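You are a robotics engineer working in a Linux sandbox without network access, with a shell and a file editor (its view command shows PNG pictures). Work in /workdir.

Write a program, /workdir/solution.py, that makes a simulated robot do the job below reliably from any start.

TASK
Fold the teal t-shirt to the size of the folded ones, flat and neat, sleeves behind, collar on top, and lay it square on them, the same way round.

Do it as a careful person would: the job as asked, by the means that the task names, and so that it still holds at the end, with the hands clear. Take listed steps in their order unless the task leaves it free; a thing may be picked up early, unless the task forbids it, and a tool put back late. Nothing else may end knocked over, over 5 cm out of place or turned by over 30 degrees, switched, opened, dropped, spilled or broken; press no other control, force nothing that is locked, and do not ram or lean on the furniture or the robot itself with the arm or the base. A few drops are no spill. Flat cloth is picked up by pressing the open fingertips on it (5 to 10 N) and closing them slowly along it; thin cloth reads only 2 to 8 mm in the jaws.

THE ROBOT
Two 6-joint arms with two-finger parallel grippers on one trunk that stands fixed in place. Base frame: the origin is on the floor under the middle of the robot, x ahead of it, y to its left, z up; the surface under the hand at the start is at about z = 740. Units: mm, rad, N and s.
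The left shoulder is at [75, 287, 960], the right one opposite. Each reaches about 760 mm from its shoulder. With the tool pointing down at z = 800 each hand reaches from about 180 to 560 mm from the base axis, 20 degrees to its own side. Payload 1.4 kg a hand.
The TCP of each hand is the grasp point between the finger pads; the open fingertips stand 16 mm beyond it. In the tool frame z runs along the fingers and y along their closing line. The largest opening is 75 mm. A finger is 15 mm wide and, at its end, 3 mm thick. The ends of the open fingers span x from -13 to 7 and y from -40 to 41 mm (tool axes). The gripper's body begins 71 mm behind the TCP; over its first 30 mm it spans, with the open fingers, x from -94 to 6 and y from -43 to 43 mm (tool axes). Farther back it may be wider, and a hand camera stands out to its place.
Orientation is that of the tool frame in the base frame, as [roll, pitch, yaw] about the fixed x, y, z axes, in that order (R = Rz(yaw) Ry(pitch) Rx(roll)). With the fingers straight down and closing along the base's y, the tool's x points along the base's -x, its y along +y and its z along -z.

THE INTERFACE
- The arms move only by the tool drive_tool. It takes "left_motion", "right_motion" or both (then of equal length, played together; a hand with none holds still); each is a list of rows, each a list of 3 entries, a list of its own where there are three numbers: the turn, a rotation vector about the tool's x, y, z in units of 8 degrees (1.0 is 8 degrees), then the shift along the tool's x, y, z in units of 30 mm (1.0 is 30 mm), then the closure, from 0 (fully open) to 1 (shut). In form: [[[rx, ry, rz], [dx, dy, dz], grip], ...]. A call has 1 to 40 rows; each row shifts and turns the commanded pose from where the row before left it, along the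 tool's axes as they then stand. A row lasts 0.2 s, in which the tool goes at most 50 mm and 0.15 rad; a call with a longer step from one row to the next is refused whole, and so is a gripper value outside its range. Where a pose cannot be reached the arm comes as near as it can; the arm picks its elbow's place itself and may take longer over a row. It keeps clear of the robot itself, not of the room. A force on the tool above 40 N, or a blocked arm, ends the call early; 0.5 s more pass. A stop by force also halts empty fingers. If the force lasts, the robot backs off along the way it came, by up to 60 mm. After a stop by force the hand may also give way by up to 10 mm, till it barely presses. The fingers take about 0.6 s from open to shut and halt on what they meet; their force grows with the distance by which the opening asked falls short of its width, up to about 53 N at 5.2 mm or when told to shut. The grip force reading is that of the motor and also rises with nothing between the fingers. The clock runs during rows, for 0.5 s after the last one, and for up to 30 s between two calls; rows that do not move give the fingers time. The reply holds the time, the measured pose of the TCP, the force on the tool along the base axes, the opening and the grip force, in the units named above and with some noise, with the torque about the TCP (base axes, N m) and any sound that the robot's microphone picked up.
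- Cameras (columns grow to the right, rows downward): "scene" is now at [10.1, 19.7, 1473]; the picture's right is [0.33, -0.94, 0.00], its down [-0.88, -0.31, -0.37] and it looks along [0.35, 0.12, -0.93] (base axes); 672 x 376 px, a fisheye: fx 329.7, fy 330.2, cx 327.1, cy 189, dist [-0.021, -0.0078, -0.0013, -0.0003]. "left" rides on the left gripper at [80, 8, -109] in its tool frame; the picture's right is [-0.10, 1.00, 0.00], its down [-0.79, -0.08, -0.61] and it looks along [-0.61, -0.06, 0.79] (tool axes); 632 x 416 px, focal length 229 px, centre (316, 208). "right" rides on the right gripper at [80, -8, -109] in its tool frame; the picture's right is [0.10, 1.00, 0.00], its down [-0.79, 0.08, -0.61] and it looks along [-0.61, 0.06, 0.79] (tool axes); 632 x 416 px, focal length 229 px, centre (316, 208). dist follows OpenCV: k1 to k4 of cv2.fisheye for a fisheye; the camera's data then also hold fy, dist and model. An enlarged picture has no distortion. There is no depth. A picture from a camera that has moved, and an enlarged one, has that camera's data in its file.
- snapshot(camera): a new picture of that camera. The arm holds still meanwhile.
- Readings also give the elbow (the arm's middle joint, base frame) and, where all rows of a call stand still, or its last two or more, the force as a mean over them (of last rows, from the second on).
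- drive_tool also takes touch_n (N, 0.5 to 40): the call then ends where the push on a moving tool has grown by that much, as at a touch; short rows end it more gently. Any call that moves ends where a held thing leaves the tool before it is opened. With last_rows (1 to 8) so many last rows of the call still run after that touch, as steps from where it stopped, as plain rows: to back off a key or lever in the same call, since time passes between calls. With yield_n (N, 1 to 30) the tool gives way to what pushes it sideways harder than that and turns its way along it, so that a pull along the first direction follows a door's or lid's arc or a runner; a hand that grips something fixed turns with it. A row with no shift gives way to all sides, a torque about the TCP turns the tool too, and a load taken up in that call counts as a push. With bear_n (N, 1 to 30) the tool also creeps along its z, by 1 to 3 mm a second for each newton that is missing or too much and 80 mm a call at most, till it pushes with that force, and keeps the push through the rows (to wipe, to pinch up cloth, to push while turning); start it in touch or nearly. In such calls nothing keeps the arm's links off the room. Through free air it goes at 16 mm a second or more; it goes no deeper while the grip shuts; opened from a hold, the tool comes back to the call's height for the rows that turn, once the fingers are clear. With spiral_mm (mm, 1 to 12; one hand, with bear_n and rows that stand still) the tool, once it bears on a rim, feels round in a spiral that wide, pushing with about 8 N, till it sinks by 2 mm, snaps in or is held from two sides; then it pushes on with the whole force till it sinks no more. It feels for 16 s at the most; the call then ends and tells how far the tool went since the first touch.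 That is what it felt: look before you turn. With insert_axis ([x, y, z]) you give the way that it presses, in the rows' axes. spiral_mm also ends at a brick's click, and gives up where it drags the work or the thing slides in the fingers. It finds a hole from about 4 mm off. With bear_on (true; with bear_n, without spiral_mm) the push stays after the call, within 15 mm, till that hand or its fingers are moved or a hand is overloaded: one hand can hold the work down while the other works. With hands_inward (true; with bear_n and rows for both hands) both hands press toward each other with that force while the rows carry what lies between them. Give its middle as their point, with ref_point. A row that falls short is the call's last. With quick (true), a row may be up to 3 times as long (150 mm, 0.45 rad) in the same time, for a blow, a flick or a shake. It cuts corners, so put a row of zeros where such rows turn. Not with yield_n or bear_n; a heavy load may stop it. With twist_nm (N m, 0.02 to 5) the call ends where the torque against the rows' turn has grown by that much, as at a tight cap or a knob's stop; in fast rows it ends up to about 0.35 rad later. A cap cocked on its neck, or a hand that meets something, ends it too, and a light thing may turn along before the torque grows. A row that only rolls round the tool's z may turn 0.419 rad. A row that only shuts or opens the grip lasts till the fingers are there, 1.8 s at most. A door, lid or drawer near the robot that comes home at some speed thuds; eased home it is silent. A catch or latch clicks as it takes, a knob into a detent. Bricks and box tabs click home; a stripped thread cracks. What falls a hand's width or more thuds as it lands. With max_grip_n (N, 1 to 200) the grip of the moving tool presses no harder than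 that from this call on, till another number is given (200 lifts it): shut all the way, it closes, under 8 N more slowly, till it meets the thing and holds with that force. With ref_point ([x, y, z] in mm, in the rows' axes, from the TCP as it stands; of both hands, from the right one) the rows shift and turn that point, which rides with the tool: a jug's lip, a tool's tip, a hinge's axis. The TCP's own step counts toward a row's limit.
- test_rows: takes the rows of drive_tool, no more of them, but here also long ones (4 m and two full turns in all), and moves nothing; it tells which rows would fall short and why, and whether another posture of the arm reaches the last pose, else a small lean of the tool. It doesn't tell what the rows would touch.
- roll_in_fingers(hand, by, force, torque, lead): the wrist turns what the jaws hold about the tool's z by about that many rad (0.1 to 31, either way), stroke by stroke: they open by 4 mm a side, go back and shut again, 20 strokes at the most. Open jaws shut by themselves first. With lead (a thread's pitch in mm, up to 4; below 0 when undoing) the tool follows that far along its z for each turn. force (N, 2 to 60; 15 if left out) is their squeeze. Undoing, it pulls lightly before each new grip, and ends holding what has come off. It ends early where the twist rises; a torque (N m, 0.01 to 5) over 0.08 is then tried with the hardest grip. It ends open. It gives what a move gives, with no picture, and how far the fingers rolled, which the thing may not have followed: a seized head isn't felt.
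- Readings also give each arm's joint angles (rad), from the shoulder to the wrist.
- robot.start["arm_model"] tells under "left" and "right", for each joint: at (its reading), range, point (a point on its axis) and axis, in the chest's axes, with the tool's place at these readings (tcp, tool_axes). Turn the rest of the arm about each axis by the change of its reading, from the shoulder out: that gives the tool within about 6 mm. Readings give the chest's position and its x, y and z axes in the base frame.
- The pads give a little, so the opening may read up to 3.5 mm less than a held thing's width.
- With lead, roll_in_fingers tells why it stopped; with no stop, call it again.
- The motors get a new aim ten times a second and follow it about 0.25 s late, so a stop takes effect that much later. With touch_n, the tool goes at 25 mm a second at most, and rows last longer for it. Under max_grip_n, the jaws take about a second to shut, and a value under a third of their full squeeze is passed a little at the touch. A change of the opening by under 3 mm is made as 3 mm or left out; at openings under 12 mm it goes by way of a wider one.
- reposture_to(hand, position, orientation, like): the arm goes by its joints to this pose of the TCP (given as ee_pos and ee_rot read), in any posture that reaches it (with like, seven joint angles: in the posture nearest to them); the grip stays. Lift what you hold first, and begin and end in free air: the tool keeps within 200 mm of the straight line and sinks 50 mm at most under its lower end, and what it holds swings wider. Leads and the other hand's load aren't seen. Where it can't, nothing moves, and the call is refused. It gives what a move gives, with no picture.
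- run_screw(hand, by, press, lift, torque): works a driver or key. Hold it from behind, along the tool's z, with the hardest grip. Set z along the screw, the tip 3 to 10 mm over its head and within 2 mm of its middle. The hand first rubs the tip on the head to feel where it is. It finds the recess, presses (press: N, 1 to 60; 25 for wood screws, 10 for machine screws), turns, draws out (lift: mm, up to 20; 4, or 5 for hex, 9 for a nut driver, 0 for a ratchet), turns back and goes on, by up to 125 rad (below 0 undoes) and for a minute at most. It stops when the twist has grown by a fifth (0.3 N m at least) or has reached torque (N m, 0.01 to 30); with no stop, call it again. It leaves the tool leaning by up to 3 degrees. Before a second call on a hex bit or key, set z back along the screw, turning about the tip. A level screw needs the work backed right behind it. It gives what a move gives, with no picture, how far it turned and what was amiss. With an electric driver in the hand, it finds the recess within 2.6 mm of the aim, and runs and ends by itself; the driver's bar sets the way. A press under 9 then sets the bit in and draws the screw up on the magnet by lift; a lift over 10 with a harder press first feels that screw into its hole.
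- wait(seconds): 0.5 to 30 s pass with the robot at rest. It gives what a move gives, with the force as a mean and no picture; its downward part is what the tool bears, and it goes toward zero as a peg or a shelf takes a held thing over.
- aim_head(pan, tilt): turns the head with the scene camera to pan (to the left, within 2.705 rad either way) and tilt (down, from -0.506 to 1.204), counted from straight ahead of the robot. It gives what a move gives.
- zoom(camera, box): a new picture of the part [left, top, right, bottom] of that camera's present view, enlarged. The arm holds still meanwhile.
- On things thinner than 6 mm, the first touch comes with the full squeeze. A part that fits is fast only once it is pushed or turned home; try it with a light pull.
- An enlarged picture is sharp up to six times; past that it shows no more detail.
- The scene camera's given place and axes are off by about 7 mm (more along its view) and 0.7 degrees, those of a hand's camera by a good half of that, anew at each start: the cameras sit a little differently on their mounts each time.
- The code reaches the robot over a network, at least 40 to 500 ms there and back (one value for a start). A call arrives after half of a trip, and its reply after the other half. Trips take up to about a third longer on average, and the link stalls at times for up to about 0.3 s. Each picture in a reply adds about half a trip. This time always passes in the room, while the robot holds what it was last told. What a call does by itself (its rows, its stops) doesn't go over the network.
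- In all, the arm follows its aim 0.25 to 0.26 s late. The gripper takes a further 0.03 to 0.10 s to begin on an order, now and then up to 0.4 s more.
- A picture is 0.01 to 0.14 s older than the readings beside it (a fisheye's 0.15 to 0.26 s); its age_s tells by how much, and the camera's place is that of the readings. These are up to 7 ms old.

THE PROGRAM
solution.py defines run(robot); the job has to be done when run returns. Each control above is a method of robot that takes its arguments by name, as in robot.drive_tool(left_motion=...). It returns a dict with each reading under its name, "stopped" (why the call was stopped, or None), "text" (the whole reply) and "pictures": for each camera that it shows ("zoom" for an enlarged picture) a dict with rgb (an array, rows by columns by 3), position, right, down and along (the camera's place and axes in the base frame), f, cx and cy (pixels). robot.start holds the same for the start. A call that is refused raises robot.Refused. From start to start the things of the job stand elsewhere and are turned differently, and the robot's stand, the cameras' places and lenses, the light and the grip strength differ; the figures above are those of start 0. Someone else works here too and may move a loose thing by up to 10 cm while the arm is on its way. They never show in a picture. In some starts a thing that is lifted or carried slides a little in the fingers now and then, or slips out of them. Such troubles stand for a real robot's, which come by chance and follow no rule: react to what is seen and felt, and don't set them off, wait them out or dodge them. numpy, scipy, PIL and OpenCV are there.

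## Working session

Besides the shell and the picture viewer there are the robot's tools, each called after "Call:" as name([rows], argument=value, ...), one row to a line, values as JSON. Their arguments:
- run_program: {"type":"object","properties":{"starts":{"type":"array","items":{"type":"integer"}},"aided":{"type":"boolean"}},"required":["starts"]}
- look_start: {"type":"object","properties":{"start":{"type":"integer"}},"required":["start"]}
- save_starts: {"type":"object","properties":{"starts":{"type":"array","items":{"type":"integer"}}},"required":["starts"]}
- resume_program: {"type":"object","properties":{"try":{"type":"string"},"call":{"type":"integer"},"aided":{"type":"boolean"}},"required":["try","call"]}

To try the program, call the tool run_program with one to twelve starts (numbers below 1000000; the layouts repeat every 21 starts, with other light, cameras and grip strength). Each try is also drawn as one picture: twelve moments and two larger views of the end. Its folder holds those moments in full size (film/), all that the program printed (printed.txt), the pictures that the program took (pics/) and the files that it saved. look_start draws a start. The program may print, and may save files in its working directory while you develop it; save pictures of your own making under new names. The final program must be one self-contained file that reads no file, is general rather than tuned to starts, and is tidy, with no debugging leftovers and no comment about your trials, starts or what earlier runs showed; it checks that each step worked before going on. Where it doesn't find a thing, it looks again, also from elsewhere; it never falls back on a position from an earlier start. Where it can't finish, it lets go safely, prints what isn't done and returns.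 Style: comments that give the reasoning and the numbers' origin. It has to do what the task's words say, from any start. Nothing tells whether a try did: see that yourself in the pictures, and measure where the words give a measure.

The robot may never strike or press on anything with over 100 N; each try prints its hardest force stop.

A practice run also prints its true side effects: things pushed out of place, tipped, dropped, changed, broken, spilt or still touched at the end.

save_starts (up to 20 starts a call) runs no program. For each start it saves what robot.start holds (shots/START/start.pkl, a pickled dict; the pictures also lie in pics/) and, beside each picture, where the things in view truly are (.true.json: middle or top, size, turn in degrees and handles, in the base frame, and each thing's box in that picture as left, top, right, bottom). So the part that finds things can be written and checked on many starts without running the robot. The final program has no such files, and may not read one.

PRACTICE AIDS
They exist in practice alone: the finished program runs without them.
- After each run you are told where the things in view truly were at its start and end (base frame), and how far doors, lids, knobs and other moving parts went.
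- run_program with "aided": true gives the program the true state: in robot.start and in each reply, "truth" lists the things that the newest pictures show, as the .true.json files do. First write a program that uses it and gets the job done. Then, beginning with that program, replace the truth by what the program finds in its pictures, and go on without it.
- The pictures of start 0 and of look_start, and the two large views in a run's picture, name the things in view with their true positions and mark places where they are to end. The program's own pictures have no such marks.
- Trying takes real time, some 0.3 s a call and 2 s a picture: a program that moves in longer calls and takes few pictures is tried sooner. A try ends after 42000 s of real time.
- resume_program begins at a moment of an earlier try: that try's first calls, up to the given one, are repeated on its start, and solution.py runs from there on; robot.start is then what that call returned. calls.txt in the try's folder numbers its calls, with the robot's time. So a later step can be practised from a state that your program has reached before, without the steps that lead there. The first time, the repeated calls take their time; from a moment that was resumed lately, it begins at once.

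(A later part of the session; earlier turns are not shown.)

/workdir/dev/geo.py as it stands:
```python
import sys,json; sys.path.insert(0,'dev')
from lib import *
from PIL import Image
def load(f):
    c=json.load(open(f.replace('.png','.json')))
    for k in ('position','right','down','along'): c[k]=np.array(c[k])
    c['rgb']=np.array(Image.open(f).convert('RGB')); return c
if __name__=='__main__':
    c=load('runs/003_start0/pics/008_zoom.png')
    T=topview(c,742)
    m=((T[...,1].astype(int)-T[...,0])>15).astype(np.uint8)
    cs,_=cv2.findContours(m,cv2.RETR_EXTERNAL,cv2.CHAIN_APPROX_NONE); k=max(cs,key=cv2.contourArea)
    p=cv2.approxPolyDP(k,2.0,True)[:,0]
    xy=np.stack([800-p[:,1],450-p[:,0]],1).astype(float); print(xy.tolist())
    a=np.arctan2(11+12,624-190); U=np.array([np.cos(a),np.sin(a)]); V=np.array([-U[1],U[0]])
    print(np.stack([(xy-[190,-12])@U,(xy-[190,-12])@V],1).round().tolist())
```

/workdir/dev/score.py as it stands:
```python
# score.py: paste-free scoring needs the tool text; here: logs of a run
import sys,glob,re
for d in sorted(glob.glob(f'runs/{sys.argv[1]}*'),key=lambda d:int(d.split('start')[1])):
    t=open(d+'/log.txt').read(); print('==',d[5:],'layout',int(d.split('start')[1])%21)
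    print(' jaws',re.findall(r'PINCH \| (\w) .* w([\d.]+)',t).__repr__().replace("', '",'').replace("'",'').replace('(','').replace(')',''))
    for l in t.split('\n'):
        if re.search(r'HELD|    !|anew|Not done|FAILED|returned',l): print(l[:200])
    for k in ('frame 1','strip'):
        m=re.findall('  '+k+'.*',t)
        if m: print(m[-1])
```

View /workdir/pics/sheetA.png

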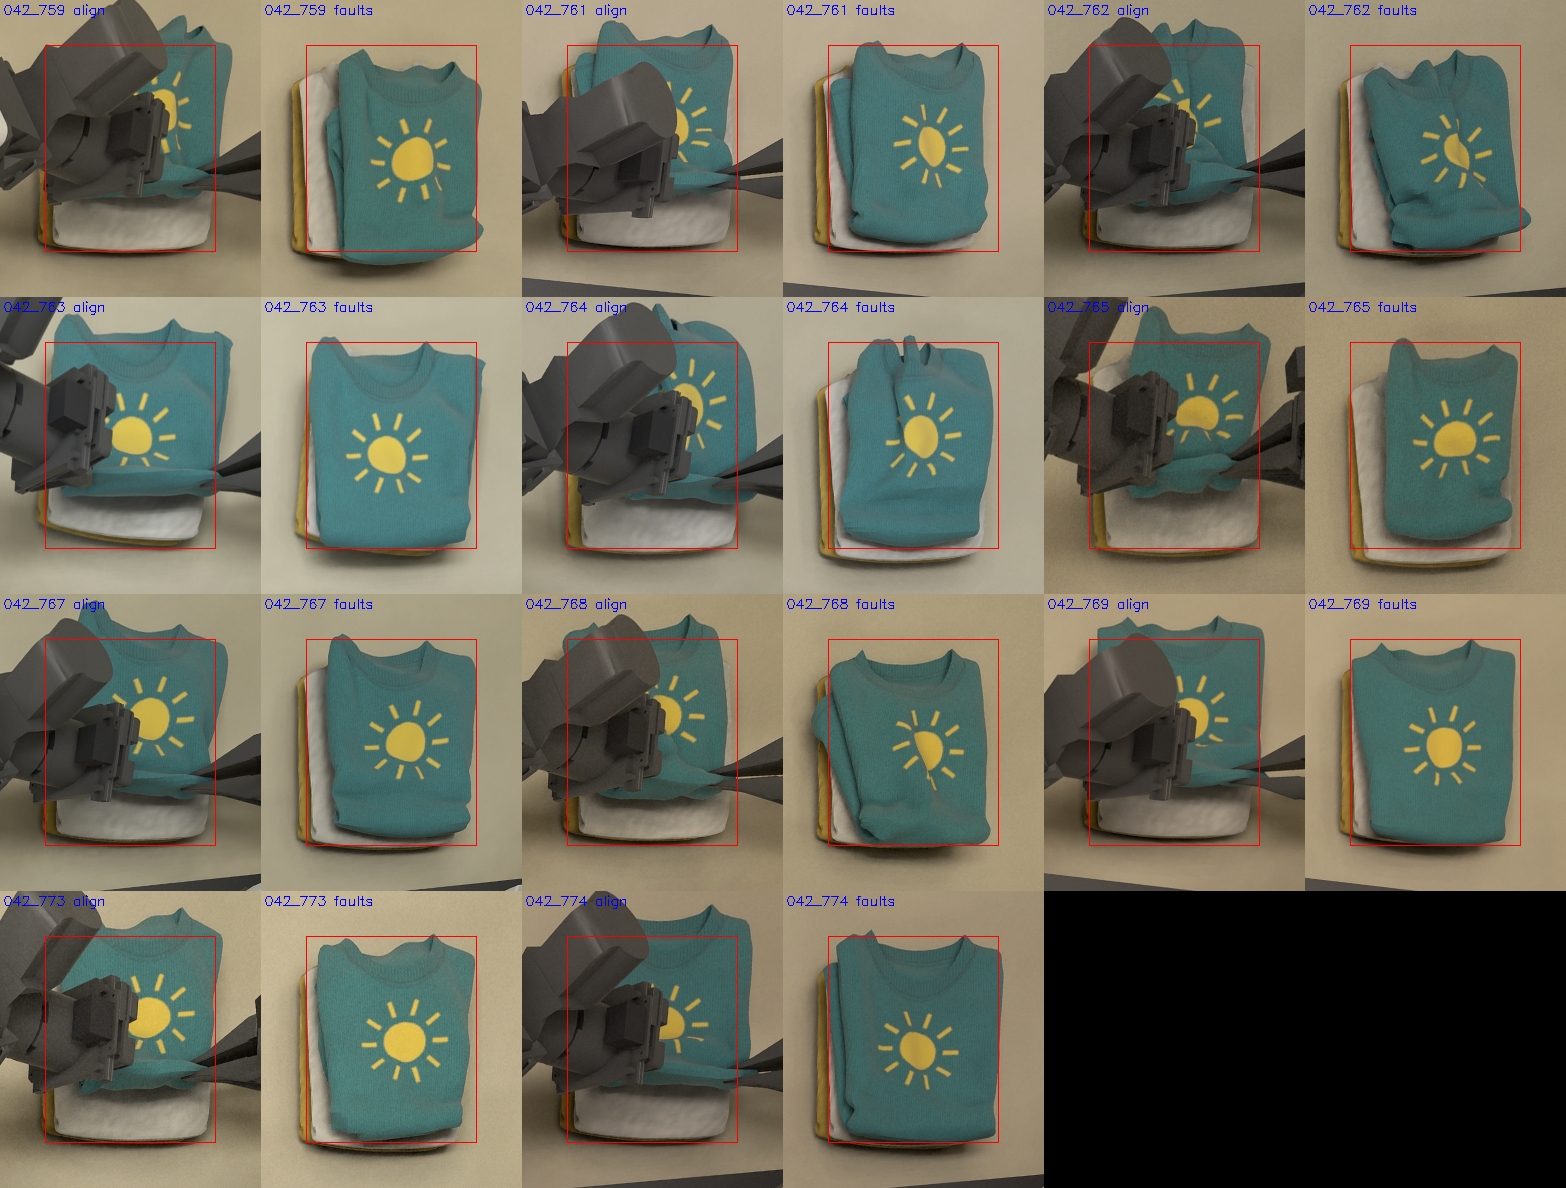

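View /workdir/pics/sheet.png

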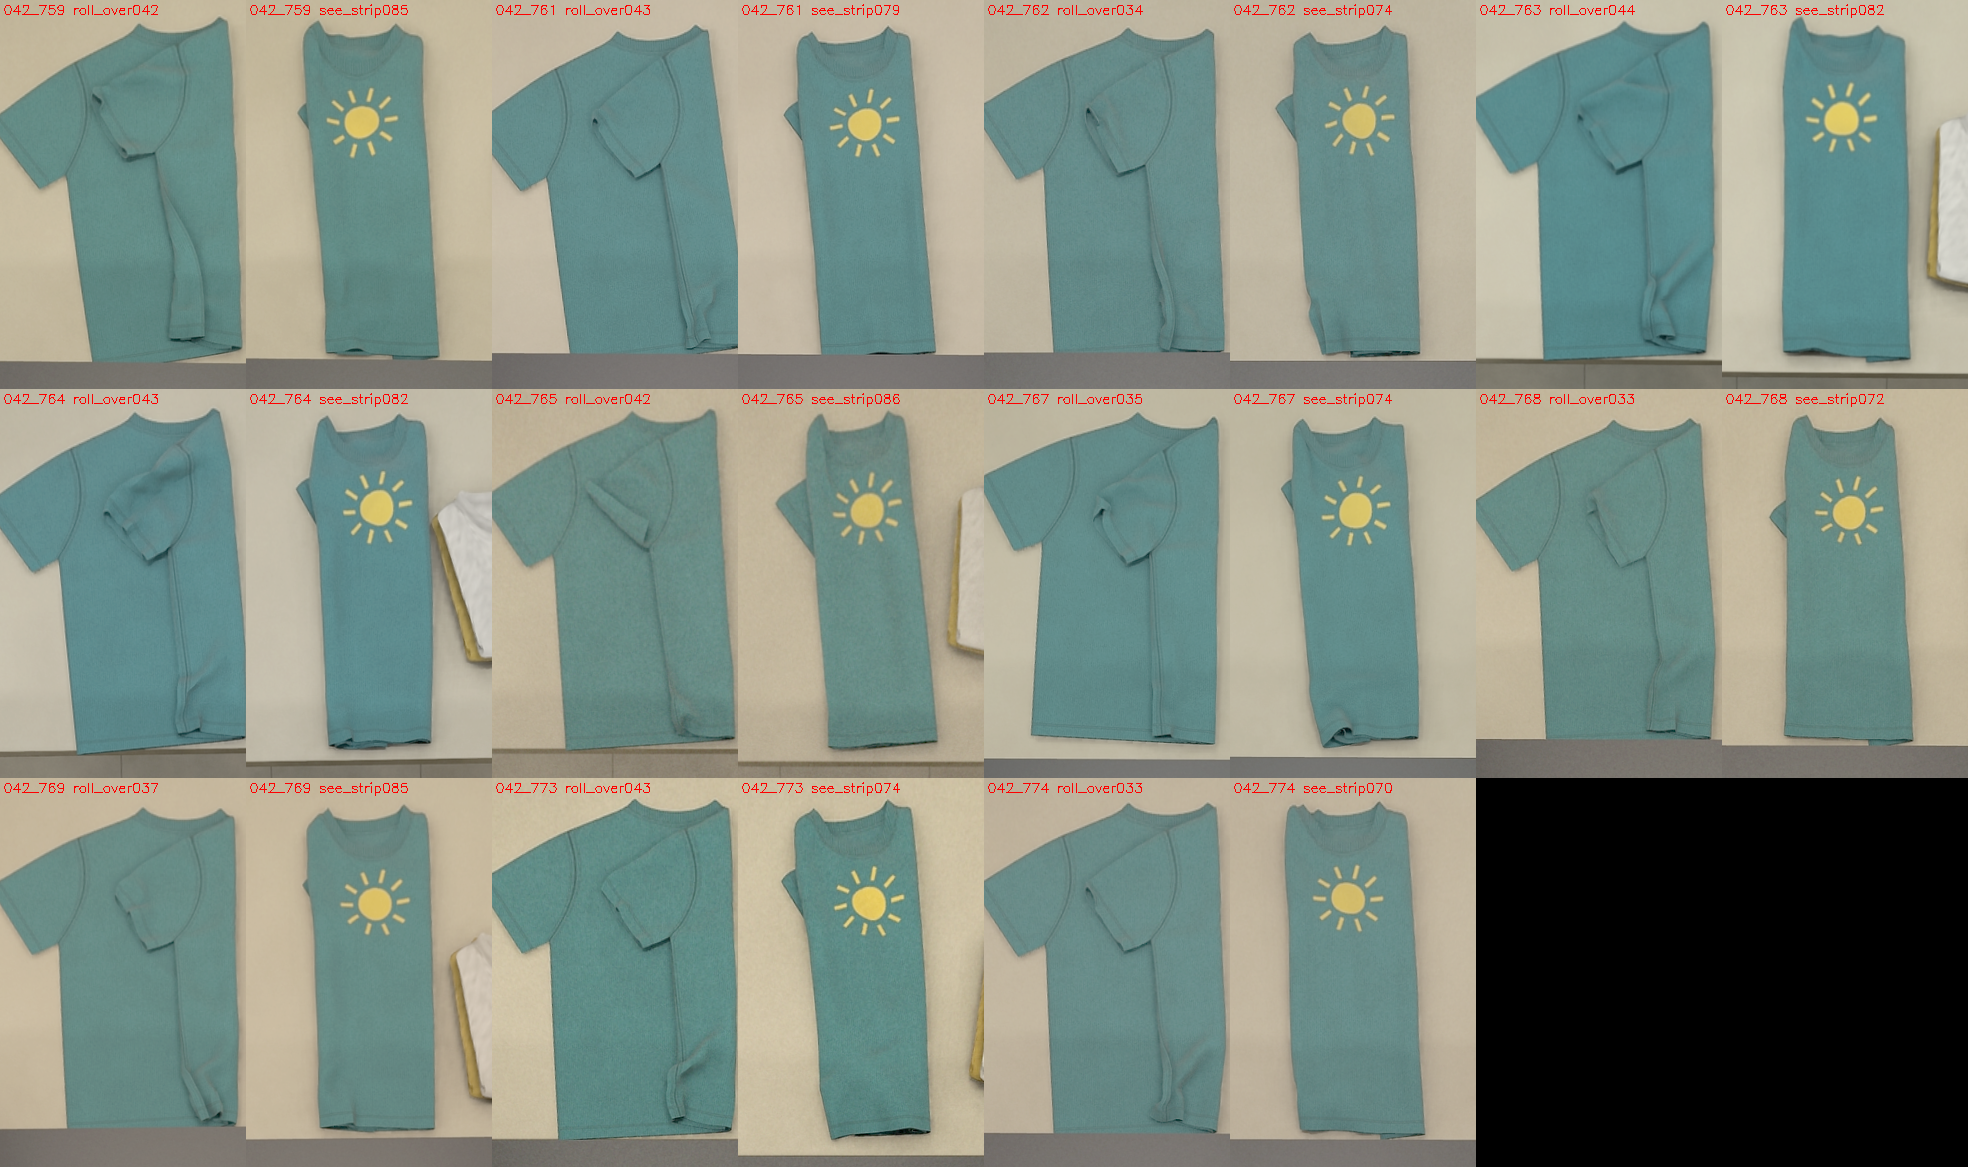

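```bash
cd /workdir && ls runs | tail -60 | tr '\n' ' '; for r in 039 040 041; do d=$(ls -d runs/${r}_* | head -1); echo "--- $r"; grep -n "short = \|pile_size\[1\] / 2 - \|^FLARE\|^SPREAD\|radius = \|^[A-Z_]* = .*START" $d/solution.py; python3 dev/score.py $r | grep "==\|frame 1\|strip" | cut -c1-150; grep -h Folded runs/${r}_start*/printed.txt | cut -c1-130; done
```

```text
032_start550 032_start561 032_start578 032_start583 032_start585 033_start561 034_start561 035_start588 035_start592 035_start596 035_start610 035_start614 035_start620 035_start633 035_start637 035_start641 035_start654 035_start659 035_start667 036_start620 037_start596 038_start681 038_start691 039_start672 039_start674 039_start676 039_start679 039_start685 039_start687 039_start694 039_start696 039_start701 039_start703 039_start707 039_start713 040_start715 040_start719 040_start721 040_start723 040_start727 040_start734 040_start735 040_start738 040_start745 040_start749 040_start753 040_start754 041_start13 042_start759 042_start761 042_start762 042_start763 042_start764 042_start765 042_start767 042_start768 042_start769 042_start771 042_start773 042_start774 --- 039
250:            short = bool(reply['stopped']) or 'out of reach' in reply['text']
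522:    shoulders, radius = length / 2 - 13, 20
540:FLARE = 14.  # the strip comes to lie this much wider at the shoulders once it has hung
544:SPREAD = 8.  # each hand aims this much farther out than it came down, to keep the fold taut
792:        crease = self.pile_size[1] / 2 - 13
795:        radius = {'left': max(start['left'] - crease - 4, 8), 'right': start['right'] - crease - 14}
813:        wanted = self.pile_size[1] / 2 - 23
824:            radius = crease + 65
1149:SPREAD = (7., 13.)[START // 21 % 2]; log('SPREAD', SPREAD)
== 039_start672 layout 0
  frame 1 [204.6 -58.6   0. ] 4.0 165.4 v [-76. 166.] [-71. 166.] [-71. 172.]
  strip [628.3 -29.2   0. ] -1.5 v [-94.  96.] [-95.  95.] [-94.  93.] [-92.  92.] [-89.  90.] sun [[-133.2    5.2]]
== 039_start674 layout 2
  frame 1 [197.1 -34.3   0. ] 3.2 165.2 v [-69. 166.] [-70. 165.] [-70. 177.]
  strip [628.4 -26.3   0. ] 0.4 v [-92.  94.] [-92.  92.] [-92.  91.] [-90.  91.] [-88.  89.] sun [[-137.     6.1]]
== 039_start676 layout 4
  frame 1 [203.2  49.2   0. ] 5.0 164.7 v [-68. 165.] [-76. 165.] [-76. 197.]
  strip [638.3 -41.8   0. ] -1.9 v [-89.  92.] [-90.  90.] [-89.  90.] [-86.  85.] [-83.  82.] sun [[-133.2   -5.8]]
== 039_start679 layout 7
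  frame 1 [261.2  43.8   0. ] 0.4 165.0 v [-59. 165.] [-72. 165.] [-76. 201.]
  strip [695.6 -36.1   0. ] 0.6 v [-77.  78.] [-81.  82.] [-85.  84.] [-85.  86.] [-84.  85.] sun [[-129.2   -4.3]]
== 039_start685 layout 13
  frame 1 [187.5  44.6   0. ] 2.3 163.1 v [-70. 164.] [-74. 163.] [-78. 170.]
  strip [618.2 -33.8   0. ] 0.2 v [-89.  94.] [-88.  87.] [-85.  86.] [-86.  85.] [-86.  84.] sun [[-126.6   -3.5]]
== 039_start687 layout 15
  frame 1 [213.1 -55.8   0. ] 9.1 165.5 v [-72. 166.] [-74. 166.] [-87. 181.]
  strip [630.  -24.6   0. ] 2.9 v [-83.  87.] [-87.  86.] [-92.  91.] [-94.  94.] [-94.  94.] sun [[-131.9    2.2]]
== 039_start694 layout 1
  frame 1 [194.7  11.2   0. ] 1.7 164.3 v [-72. 165.] [-74. 164.] [-76. 178.]
  strip [630.  -24.8   0. ] 2.3 v [-76.  69.] [-83.  84.] [-88.  90.] [-92.  92.] [-93.  89.] sun [[-130.5   -3.4]]
== 039_start696 layout 3
  frame 1 [225.1 -52.9   0. ] 8.1 164.1 v [-69. 165.] [-74. 164.] [-88. 163.]
  strip [631.1 -42.9   0. ] 2.8 v [-71.  73.] [-77.  79.] [-82.  80.] [-84.  87.] [-86.  84.] sun [[-134.8  -15.5]]
== 039_start701 layout 8
  frame 1 [248.2 -11.8   0. ] 6.0 164.5 v [-61. 165.] [-69. 165.] [-72. 197.]
  strip [687.5 -26.5   0. ] 0.7 v [-82.  84.] [-84.  85.] [-85.  85.] [-84.  86.] [-84.  82.] sun [[-126.8    5.6]]
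== 039_start703 layout 10
  frame 1 [259.2  49.8   0. ] 7.8 163.4 v [-81. 164.] [-78. 164.] [-69. 193.]
  strip [700.2 -37.9   0. ] -0.3 v [-94.  85.] [-89.  94.] [-88.  95.] [-86.  84.] [-83.  82.] sun [[-120.1   -3.4]]
== 039_start707 layout 14
  frame 1 [194.3  28.4   0. ] -1.0 161.9 v [-69. 161.] [-71. 162.] [-73. 169.]
  strip [641.1 -29.6   0. ] 0.1 v [-94.  94.] [-92.  94.] [-92.  92.] [-88.  88.] [-84.  87.] sun [[-136.    -2.6]]
== 039_start713 layout 20
  frame 1 [199.7   7.7   0. ] 2.0 162.4 v [-78. 163.] [-80. 163.] [-80. 181.]
  strip [635.  -43.4   0. ] -0.1 v [-86.  83.] [-87.  88.] [-88.  93.] [-86.  86.] [-85.  79.] sun [[-127.2   -9.8]]
Folded to [240. 226.] mm on a pile of [231. 190.] mm; near, right, far and left edge stand out by [17.  8. -8. 28.] mm.
Folded to [226. 208.] mm on a pile of [228. 186.] mm; near, right, far and left edge stand out by [ 3. -1. -4. 23.] mm.
Folded to [231. 206.] mm on a pile of [229. 188.] mm; near, right, far and left edge stand out by [ 8. -3. -6. 22.] mm.
Folded to [237. 185.] mm on a pile of [226. 187.] mm; near, right, far and left edge stand out by [ 5. -3.  6.  1.] mm.
Folded to [245. 208.] mm on a pile of [232. 191.] mm; near, right, far and left edge stand out by [ 9. 12.  4.  5.] mm.
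Folded to [232. 209.] mm on a pile of [229. 188.] mm; near, right, far and left edge stand out by [ 6.  9. -3. 12.] mm.
Folded to [284. 222.] mm on a pile of [227. 186.] mm; near, right, far and left edge stand out by [52.  8.  5. 28.] mm.
Folded to [221. 206.] mm on a pile of [224. 182.] mm; near, right, far and left edge stand out by [ 11. -11. -14.  34.] mm.
Folded to [235. 240.] mm on a pile of [224. 183.] mm; near, right, far and left edge stand out by [ 21.   8. -10.  49.] mm.
--- 040
250:            short = bool(reply['stopped']) or 'out of reach' in reply['text']
538:    shoulders, radius = length / 2 - 13, 20
556:FLARE = 22.  # the strip comes to lie this much wider at the shoulders once it has hung
561:SPREAD = 10.  # each hand aims this much farther out than it came down, to keep the fold taut
812:        crease = self.pile_size[1] / 2 - 20
817:        radius = {h: max(start[h] - crease - bend[h], 8) for h in HANDS}
835:        wanted = self.pile_size[1] / 2 - 28  # where the first crease's outer edge comes to lie
1173:ROLL = (0., 4.)[START // 21 % 2]; log('ROLL', ROLL)
== 040_start715 layout 1
  frame 1 [192.2   9.8   0. ] 0.4 162.9 v [-73. 163.] [-78. 163.] [-79. 169.]
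  strip [613.7 -49.9   0. ] -2.7 v [-80.  85.] [-81.  80.] [-82.  78.] [-80.  92.] [-79.  78.] sun [[-131.2  -12.5]]
== 040_start719 layout 5
  frame 1 [213.5 -43.1   0. ] 7.1 165.9 v [-59. 166.] [-63. 166.] [-66. 159.]
  strip [613.  -27.2   0. ] -0.1 v [-74.  71.] [-75.  78.] [-75.  74.] [-76.  88.] [-80.  68.] sun [[-133.6   -5.9]]
== 040_start721 layout 7
Not done: bring the pile within reach, fold the shirt in half onto the pile (the shirt isn't rolled over into a strip of the pile's width).
  frame 1 [238.9  45.3   0. ] 1.0 161.9 v [-56. 162.] [-68. 161.] [-65. 177.]
== 040_start723 layout 9
Not done: bring the pile within reach, fold the shirt in half onto the pile (the shirt isn't rolled over into a strip of the pile's width).
  frame 1 [247.7 -32.7   0. ] 8.2 165.8 v [-56. 166.] [-60. 166.] [-69. 206.]
== 040_start727 layout 13
Not done: bring the pile within reach, fold the shirt in half onto the pile (the shirt isn't rolled over into a strip of the pile's width).
  frame 1 [205.8  47.    0. ] 6.7 168.7 v [-66. 169.] [-66. 169.] [-60. 195.]
== 040_start734 layout 20
  frame 1 [203.7  14.5   0. ] 2.3 166.0 v [-67. 166.] [-72. 166.] [-72. 213.]
  strip [641.6 -20.5   0. ] 1.7 v [-86.  89.] [-84.  82.] [-82.  78.] [-78.  96.] [-77.  75.] sun [[-130.4   -7.2]]
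== 040_start735 layout 0
  frame 1 [186.5 -27.5   0. ] 1.2 163.1 v [-68. 164.] [-70. 163.] [-66. 175.]
  strip [614.9 -39.    0. ] -1.1 v [-86.  91.] [-85.  84.] [-83.  82.] [-77.  80.] [-79.  79.] sun [[-129.     4.4]]
== 040_start738 layout 3
  frame 1 [213.6 -53.8   0. ] 3.3 167.2 v [-61. 168.] [-71. 167.] [-76. 215.]
  strip [642.2 -30.7   0. ] 1.7 v [-70.  74.] [-73.  70.] [-76.  71.] [-80.  96.] [-82.  70.] sun [[-132.2  -14.4]]
== 040_start745 layout 10
  frame 1 [252.2  50.1   0. ] 10.5 166.6 v [-61. 167.] [-63. 167.] [-61. 212.]
  strip [697.7 -26.2   0. ] -1.2 v [-90.  91.] [-91.  90.] [-87.  86.] [-82.  83.] [-79.  80.] sun [[-135.9    7. ]]
== 040_start749 layout 14
  frame 1 [200.8  12.9   0. ] -0.8 161.8 v [-71. 162.] [-78. 162.] [-84. 154.]
  strip [626.3 -34.2   0. ] 0.7 v [-82.  85.] [-81.  81.] [-81.  78.] [-80.  97.] [-80.  77.] sun [[-131.5  -15.2]]
== 040_start753 layout 18
  frame 1 [205.2 -27.3   0. ] 2.5 163.5 v [-70. 164.] [-70. 164.] [-67. 180.]
  strip [644.2 -24.4   0. ] 1.2 v [-87.  90.] [-87.  85.] [-83.  80.] [-77.  88.] [-75.  73.] sun [[-132.3   -0.3]]
== 040_start754 layout 19
  frame 1 [217.9 -37.2   0. ] 9.7 165.4 v [-61. 166.] [-62. 201.] [-67. 108.]
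  strip [595.9 -26.    0. ] -0.1 v [-76.  70.] [-74.  75.] [-76.  78.] [-78.  79.] [-81.  79.] sun [[-131.1    0.5]]
Folded to [230. 188.] mm on a pile of [227. 187.] mm; near, right, far and left edge stand out by [-1.  4.  4. -4.] mm.
Folded to [232. 171.] mm on a pile of [231. 190.] mm; near, right, far and left edge stand out by [-10.  -1.  10. -18.] mm.
Folded to [234. 191.] mm on a pile of [230. 187.] mm; near, right, far and left edge stand out by [ 2. -4.  2.  8.] mm.
Folded to [235. 192.] mm on a pile of [223. 186.] mm; near, right, far and left edge stand out by [8. 5. 4. 1.] mm.
Folded to [230. 172.] mm on a pile of [235. 190.] mm; near, right, far and left edge stand out by [ -9.   4.   4. -22.] mm.
Folded to [226. 196.] mm on a pile of [230. 190.] mm; near, right, far and left edge stand out by [-5.  5.  0.  1.] mm.
Folded to [228. 182.] mm on a pile of [226. 186.] mm; near, right, far and left edge stand out by [ 4.  0. -2. -5.] mm.
Folded to [227. 227.] mm on a pile of [227. 186.] mm; near, right, far and left edge stand out by [-1.  9.  1. 32.] mm.
Folded to [226. 197.] mm on a pile of [229. 191.] mm; near, right, far and left edge stand out by [-6.  8.  2. -2.] mm.
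--- 041
250:            short = bool(reply['stopped']) or 'out of reach' in reply['text']
538:    shoulders, radius = length / 2 - 13, 20
556:FLARE = 22.  # the strip comes to lie this much wider at the shoulders once it has hung
561:SPREAD = 10.  # each hand aims this much farther out than it came down, to keep the fold taut
812:        crease = self.pile_size[1] / 2 - 20
817:        radius = {h: max(start[h] - crease - bend[h], 8) for h in HANDS}
835:        wanted = self.pile_size[1] / 2 - 28  # where the first crease's outer edge comes to lieTraceback (most recent call last):
  File "/workdir/dev/score.py", line 4, in <module>
    t=open(d+'/log.txt').read(); print('==',d[5:],'layout',int(d.split('start')[1])%21)
      ~~~~^^^^^^^^^^^^^^
FileNotFoundError: [Errno 2] No such file or directory: 'runs/041_start13/log.txt'
```

```bash
cd /workdir && python3 dev/over.py 040 6 0.9 faults 797 && cp pics/sheet.png pics/sheetA.png; python3 dev/over.py 041 6 0.9 faults 797
```

```text
(594, 1566, 3)Traceback (most recent call last):
  File "/workdir/dev/over.py", line 8, in <module>
    fs=sorted(glob.glob(d+'/pics/*zoom.png')); txt=open(d+'/log.txt').read(); names=re.findall(r'PIC (\S+)',txt)
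                                                   ~~~~^^^^^^^^^^^^^^
FileNotFoundError: [Errno 2] No such file or directory: 'runs/041_start13/log.txt'
```

```bash
cd /workdir && python3 dev/over.py 039 6 0.9 faults 797 && cp pics/sheet.png pics/sheetB.png; python3 -c "
from PIL import Image
a=Image.open('pics/sheetA.png');b=Image.open('pics/sheetB.png')
o=Image.new('RGB',(a.width,a.height+b.height));o.paste(b,(0,0));o.paste(a,(0,b.height));o.save('pics/sheet.png')"; cat dev/over.py
```

```text
(594, 1566, 3)
import sys,glob,os,re; sys.path.insert(0,'dev')
from geo import load,project
import numpy as np, cv2
# over.py run cols scale tags z : views in the pile's frame (as last seen) with its outline
run,cols,sc=sys.argv[1],int(sys.argv[2]),float(sys.argv[3]); tags=sys.argv[4].split(','); zs=[float(z) for z in sys.argv[5].split(',')]
ims=[]
for d in sorted(glob.glob(f'runs/{run}*'),key=lambda d:(d[5:8],int(d.split('start')[1]))):
    fs=sorted(glob.glob(d+'/pics/*zoom.png')); txt=open(d+'/log.txt').read(); names=re.findall(r'PIC (\S+)',txt)
    m=re.findall(r'  pile \[ *(\S+) +(\S+) +\S+ *\] (\S+)',txt.split('PIC align')[0])
    if not m: continue
    x,y,a=map(float,m[-1]); a=np.radians(a); U=np.array([np.cos(a),np.sin(a),0]); V=np.array([-U[1],U[0],0])
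    for t,z in zip(tags,zs*9):
        t,_,i=t.partition(':'); ks=[k for k,n in enumerate(names) if n==t and k<len(fs)]
        if not ks: continue
        for w in (ks if i=='*' else [ks[int(i or -1)]]):
            c=load(fs[w]); u,v=np.meshgrid(np.arange(165,-165,-1/sc),np.arange(145,-145,-1/sc),indexing='ij')
            uv=project(c,np.array([x,y,z])+u[...,None]*U+v[...,None]*V).astype(np.float32)
            im=cv2.remap(c['rgb'],uv[...,0],uv[...,1],cv2.INTER_LINEAR); im=np.ascontiguousarray((255*(im/255.)**.8).astype(np.uint8))
            cv2.rectangle(im,(int((145-94.5)*sc),int((165-114.5)*sc)),(int((145+94.5)*sc),int((165+114.5)*sc)),(255,0,0),1)
            cv2.putText(im,d[5:].replace('start','')+' '+t,(3,14),0,.45,(0,0,255),1); ims.append(im)
while len(ims)%cols: ims.append(ims[0]*0)
S=np.vstack([np.hstack(ims[i:i+cols]) for i in range(0,len(ims),cols)]); cv2.imwrite('pics/sheet.png',S[...,::-1]); print(S.shape)
```

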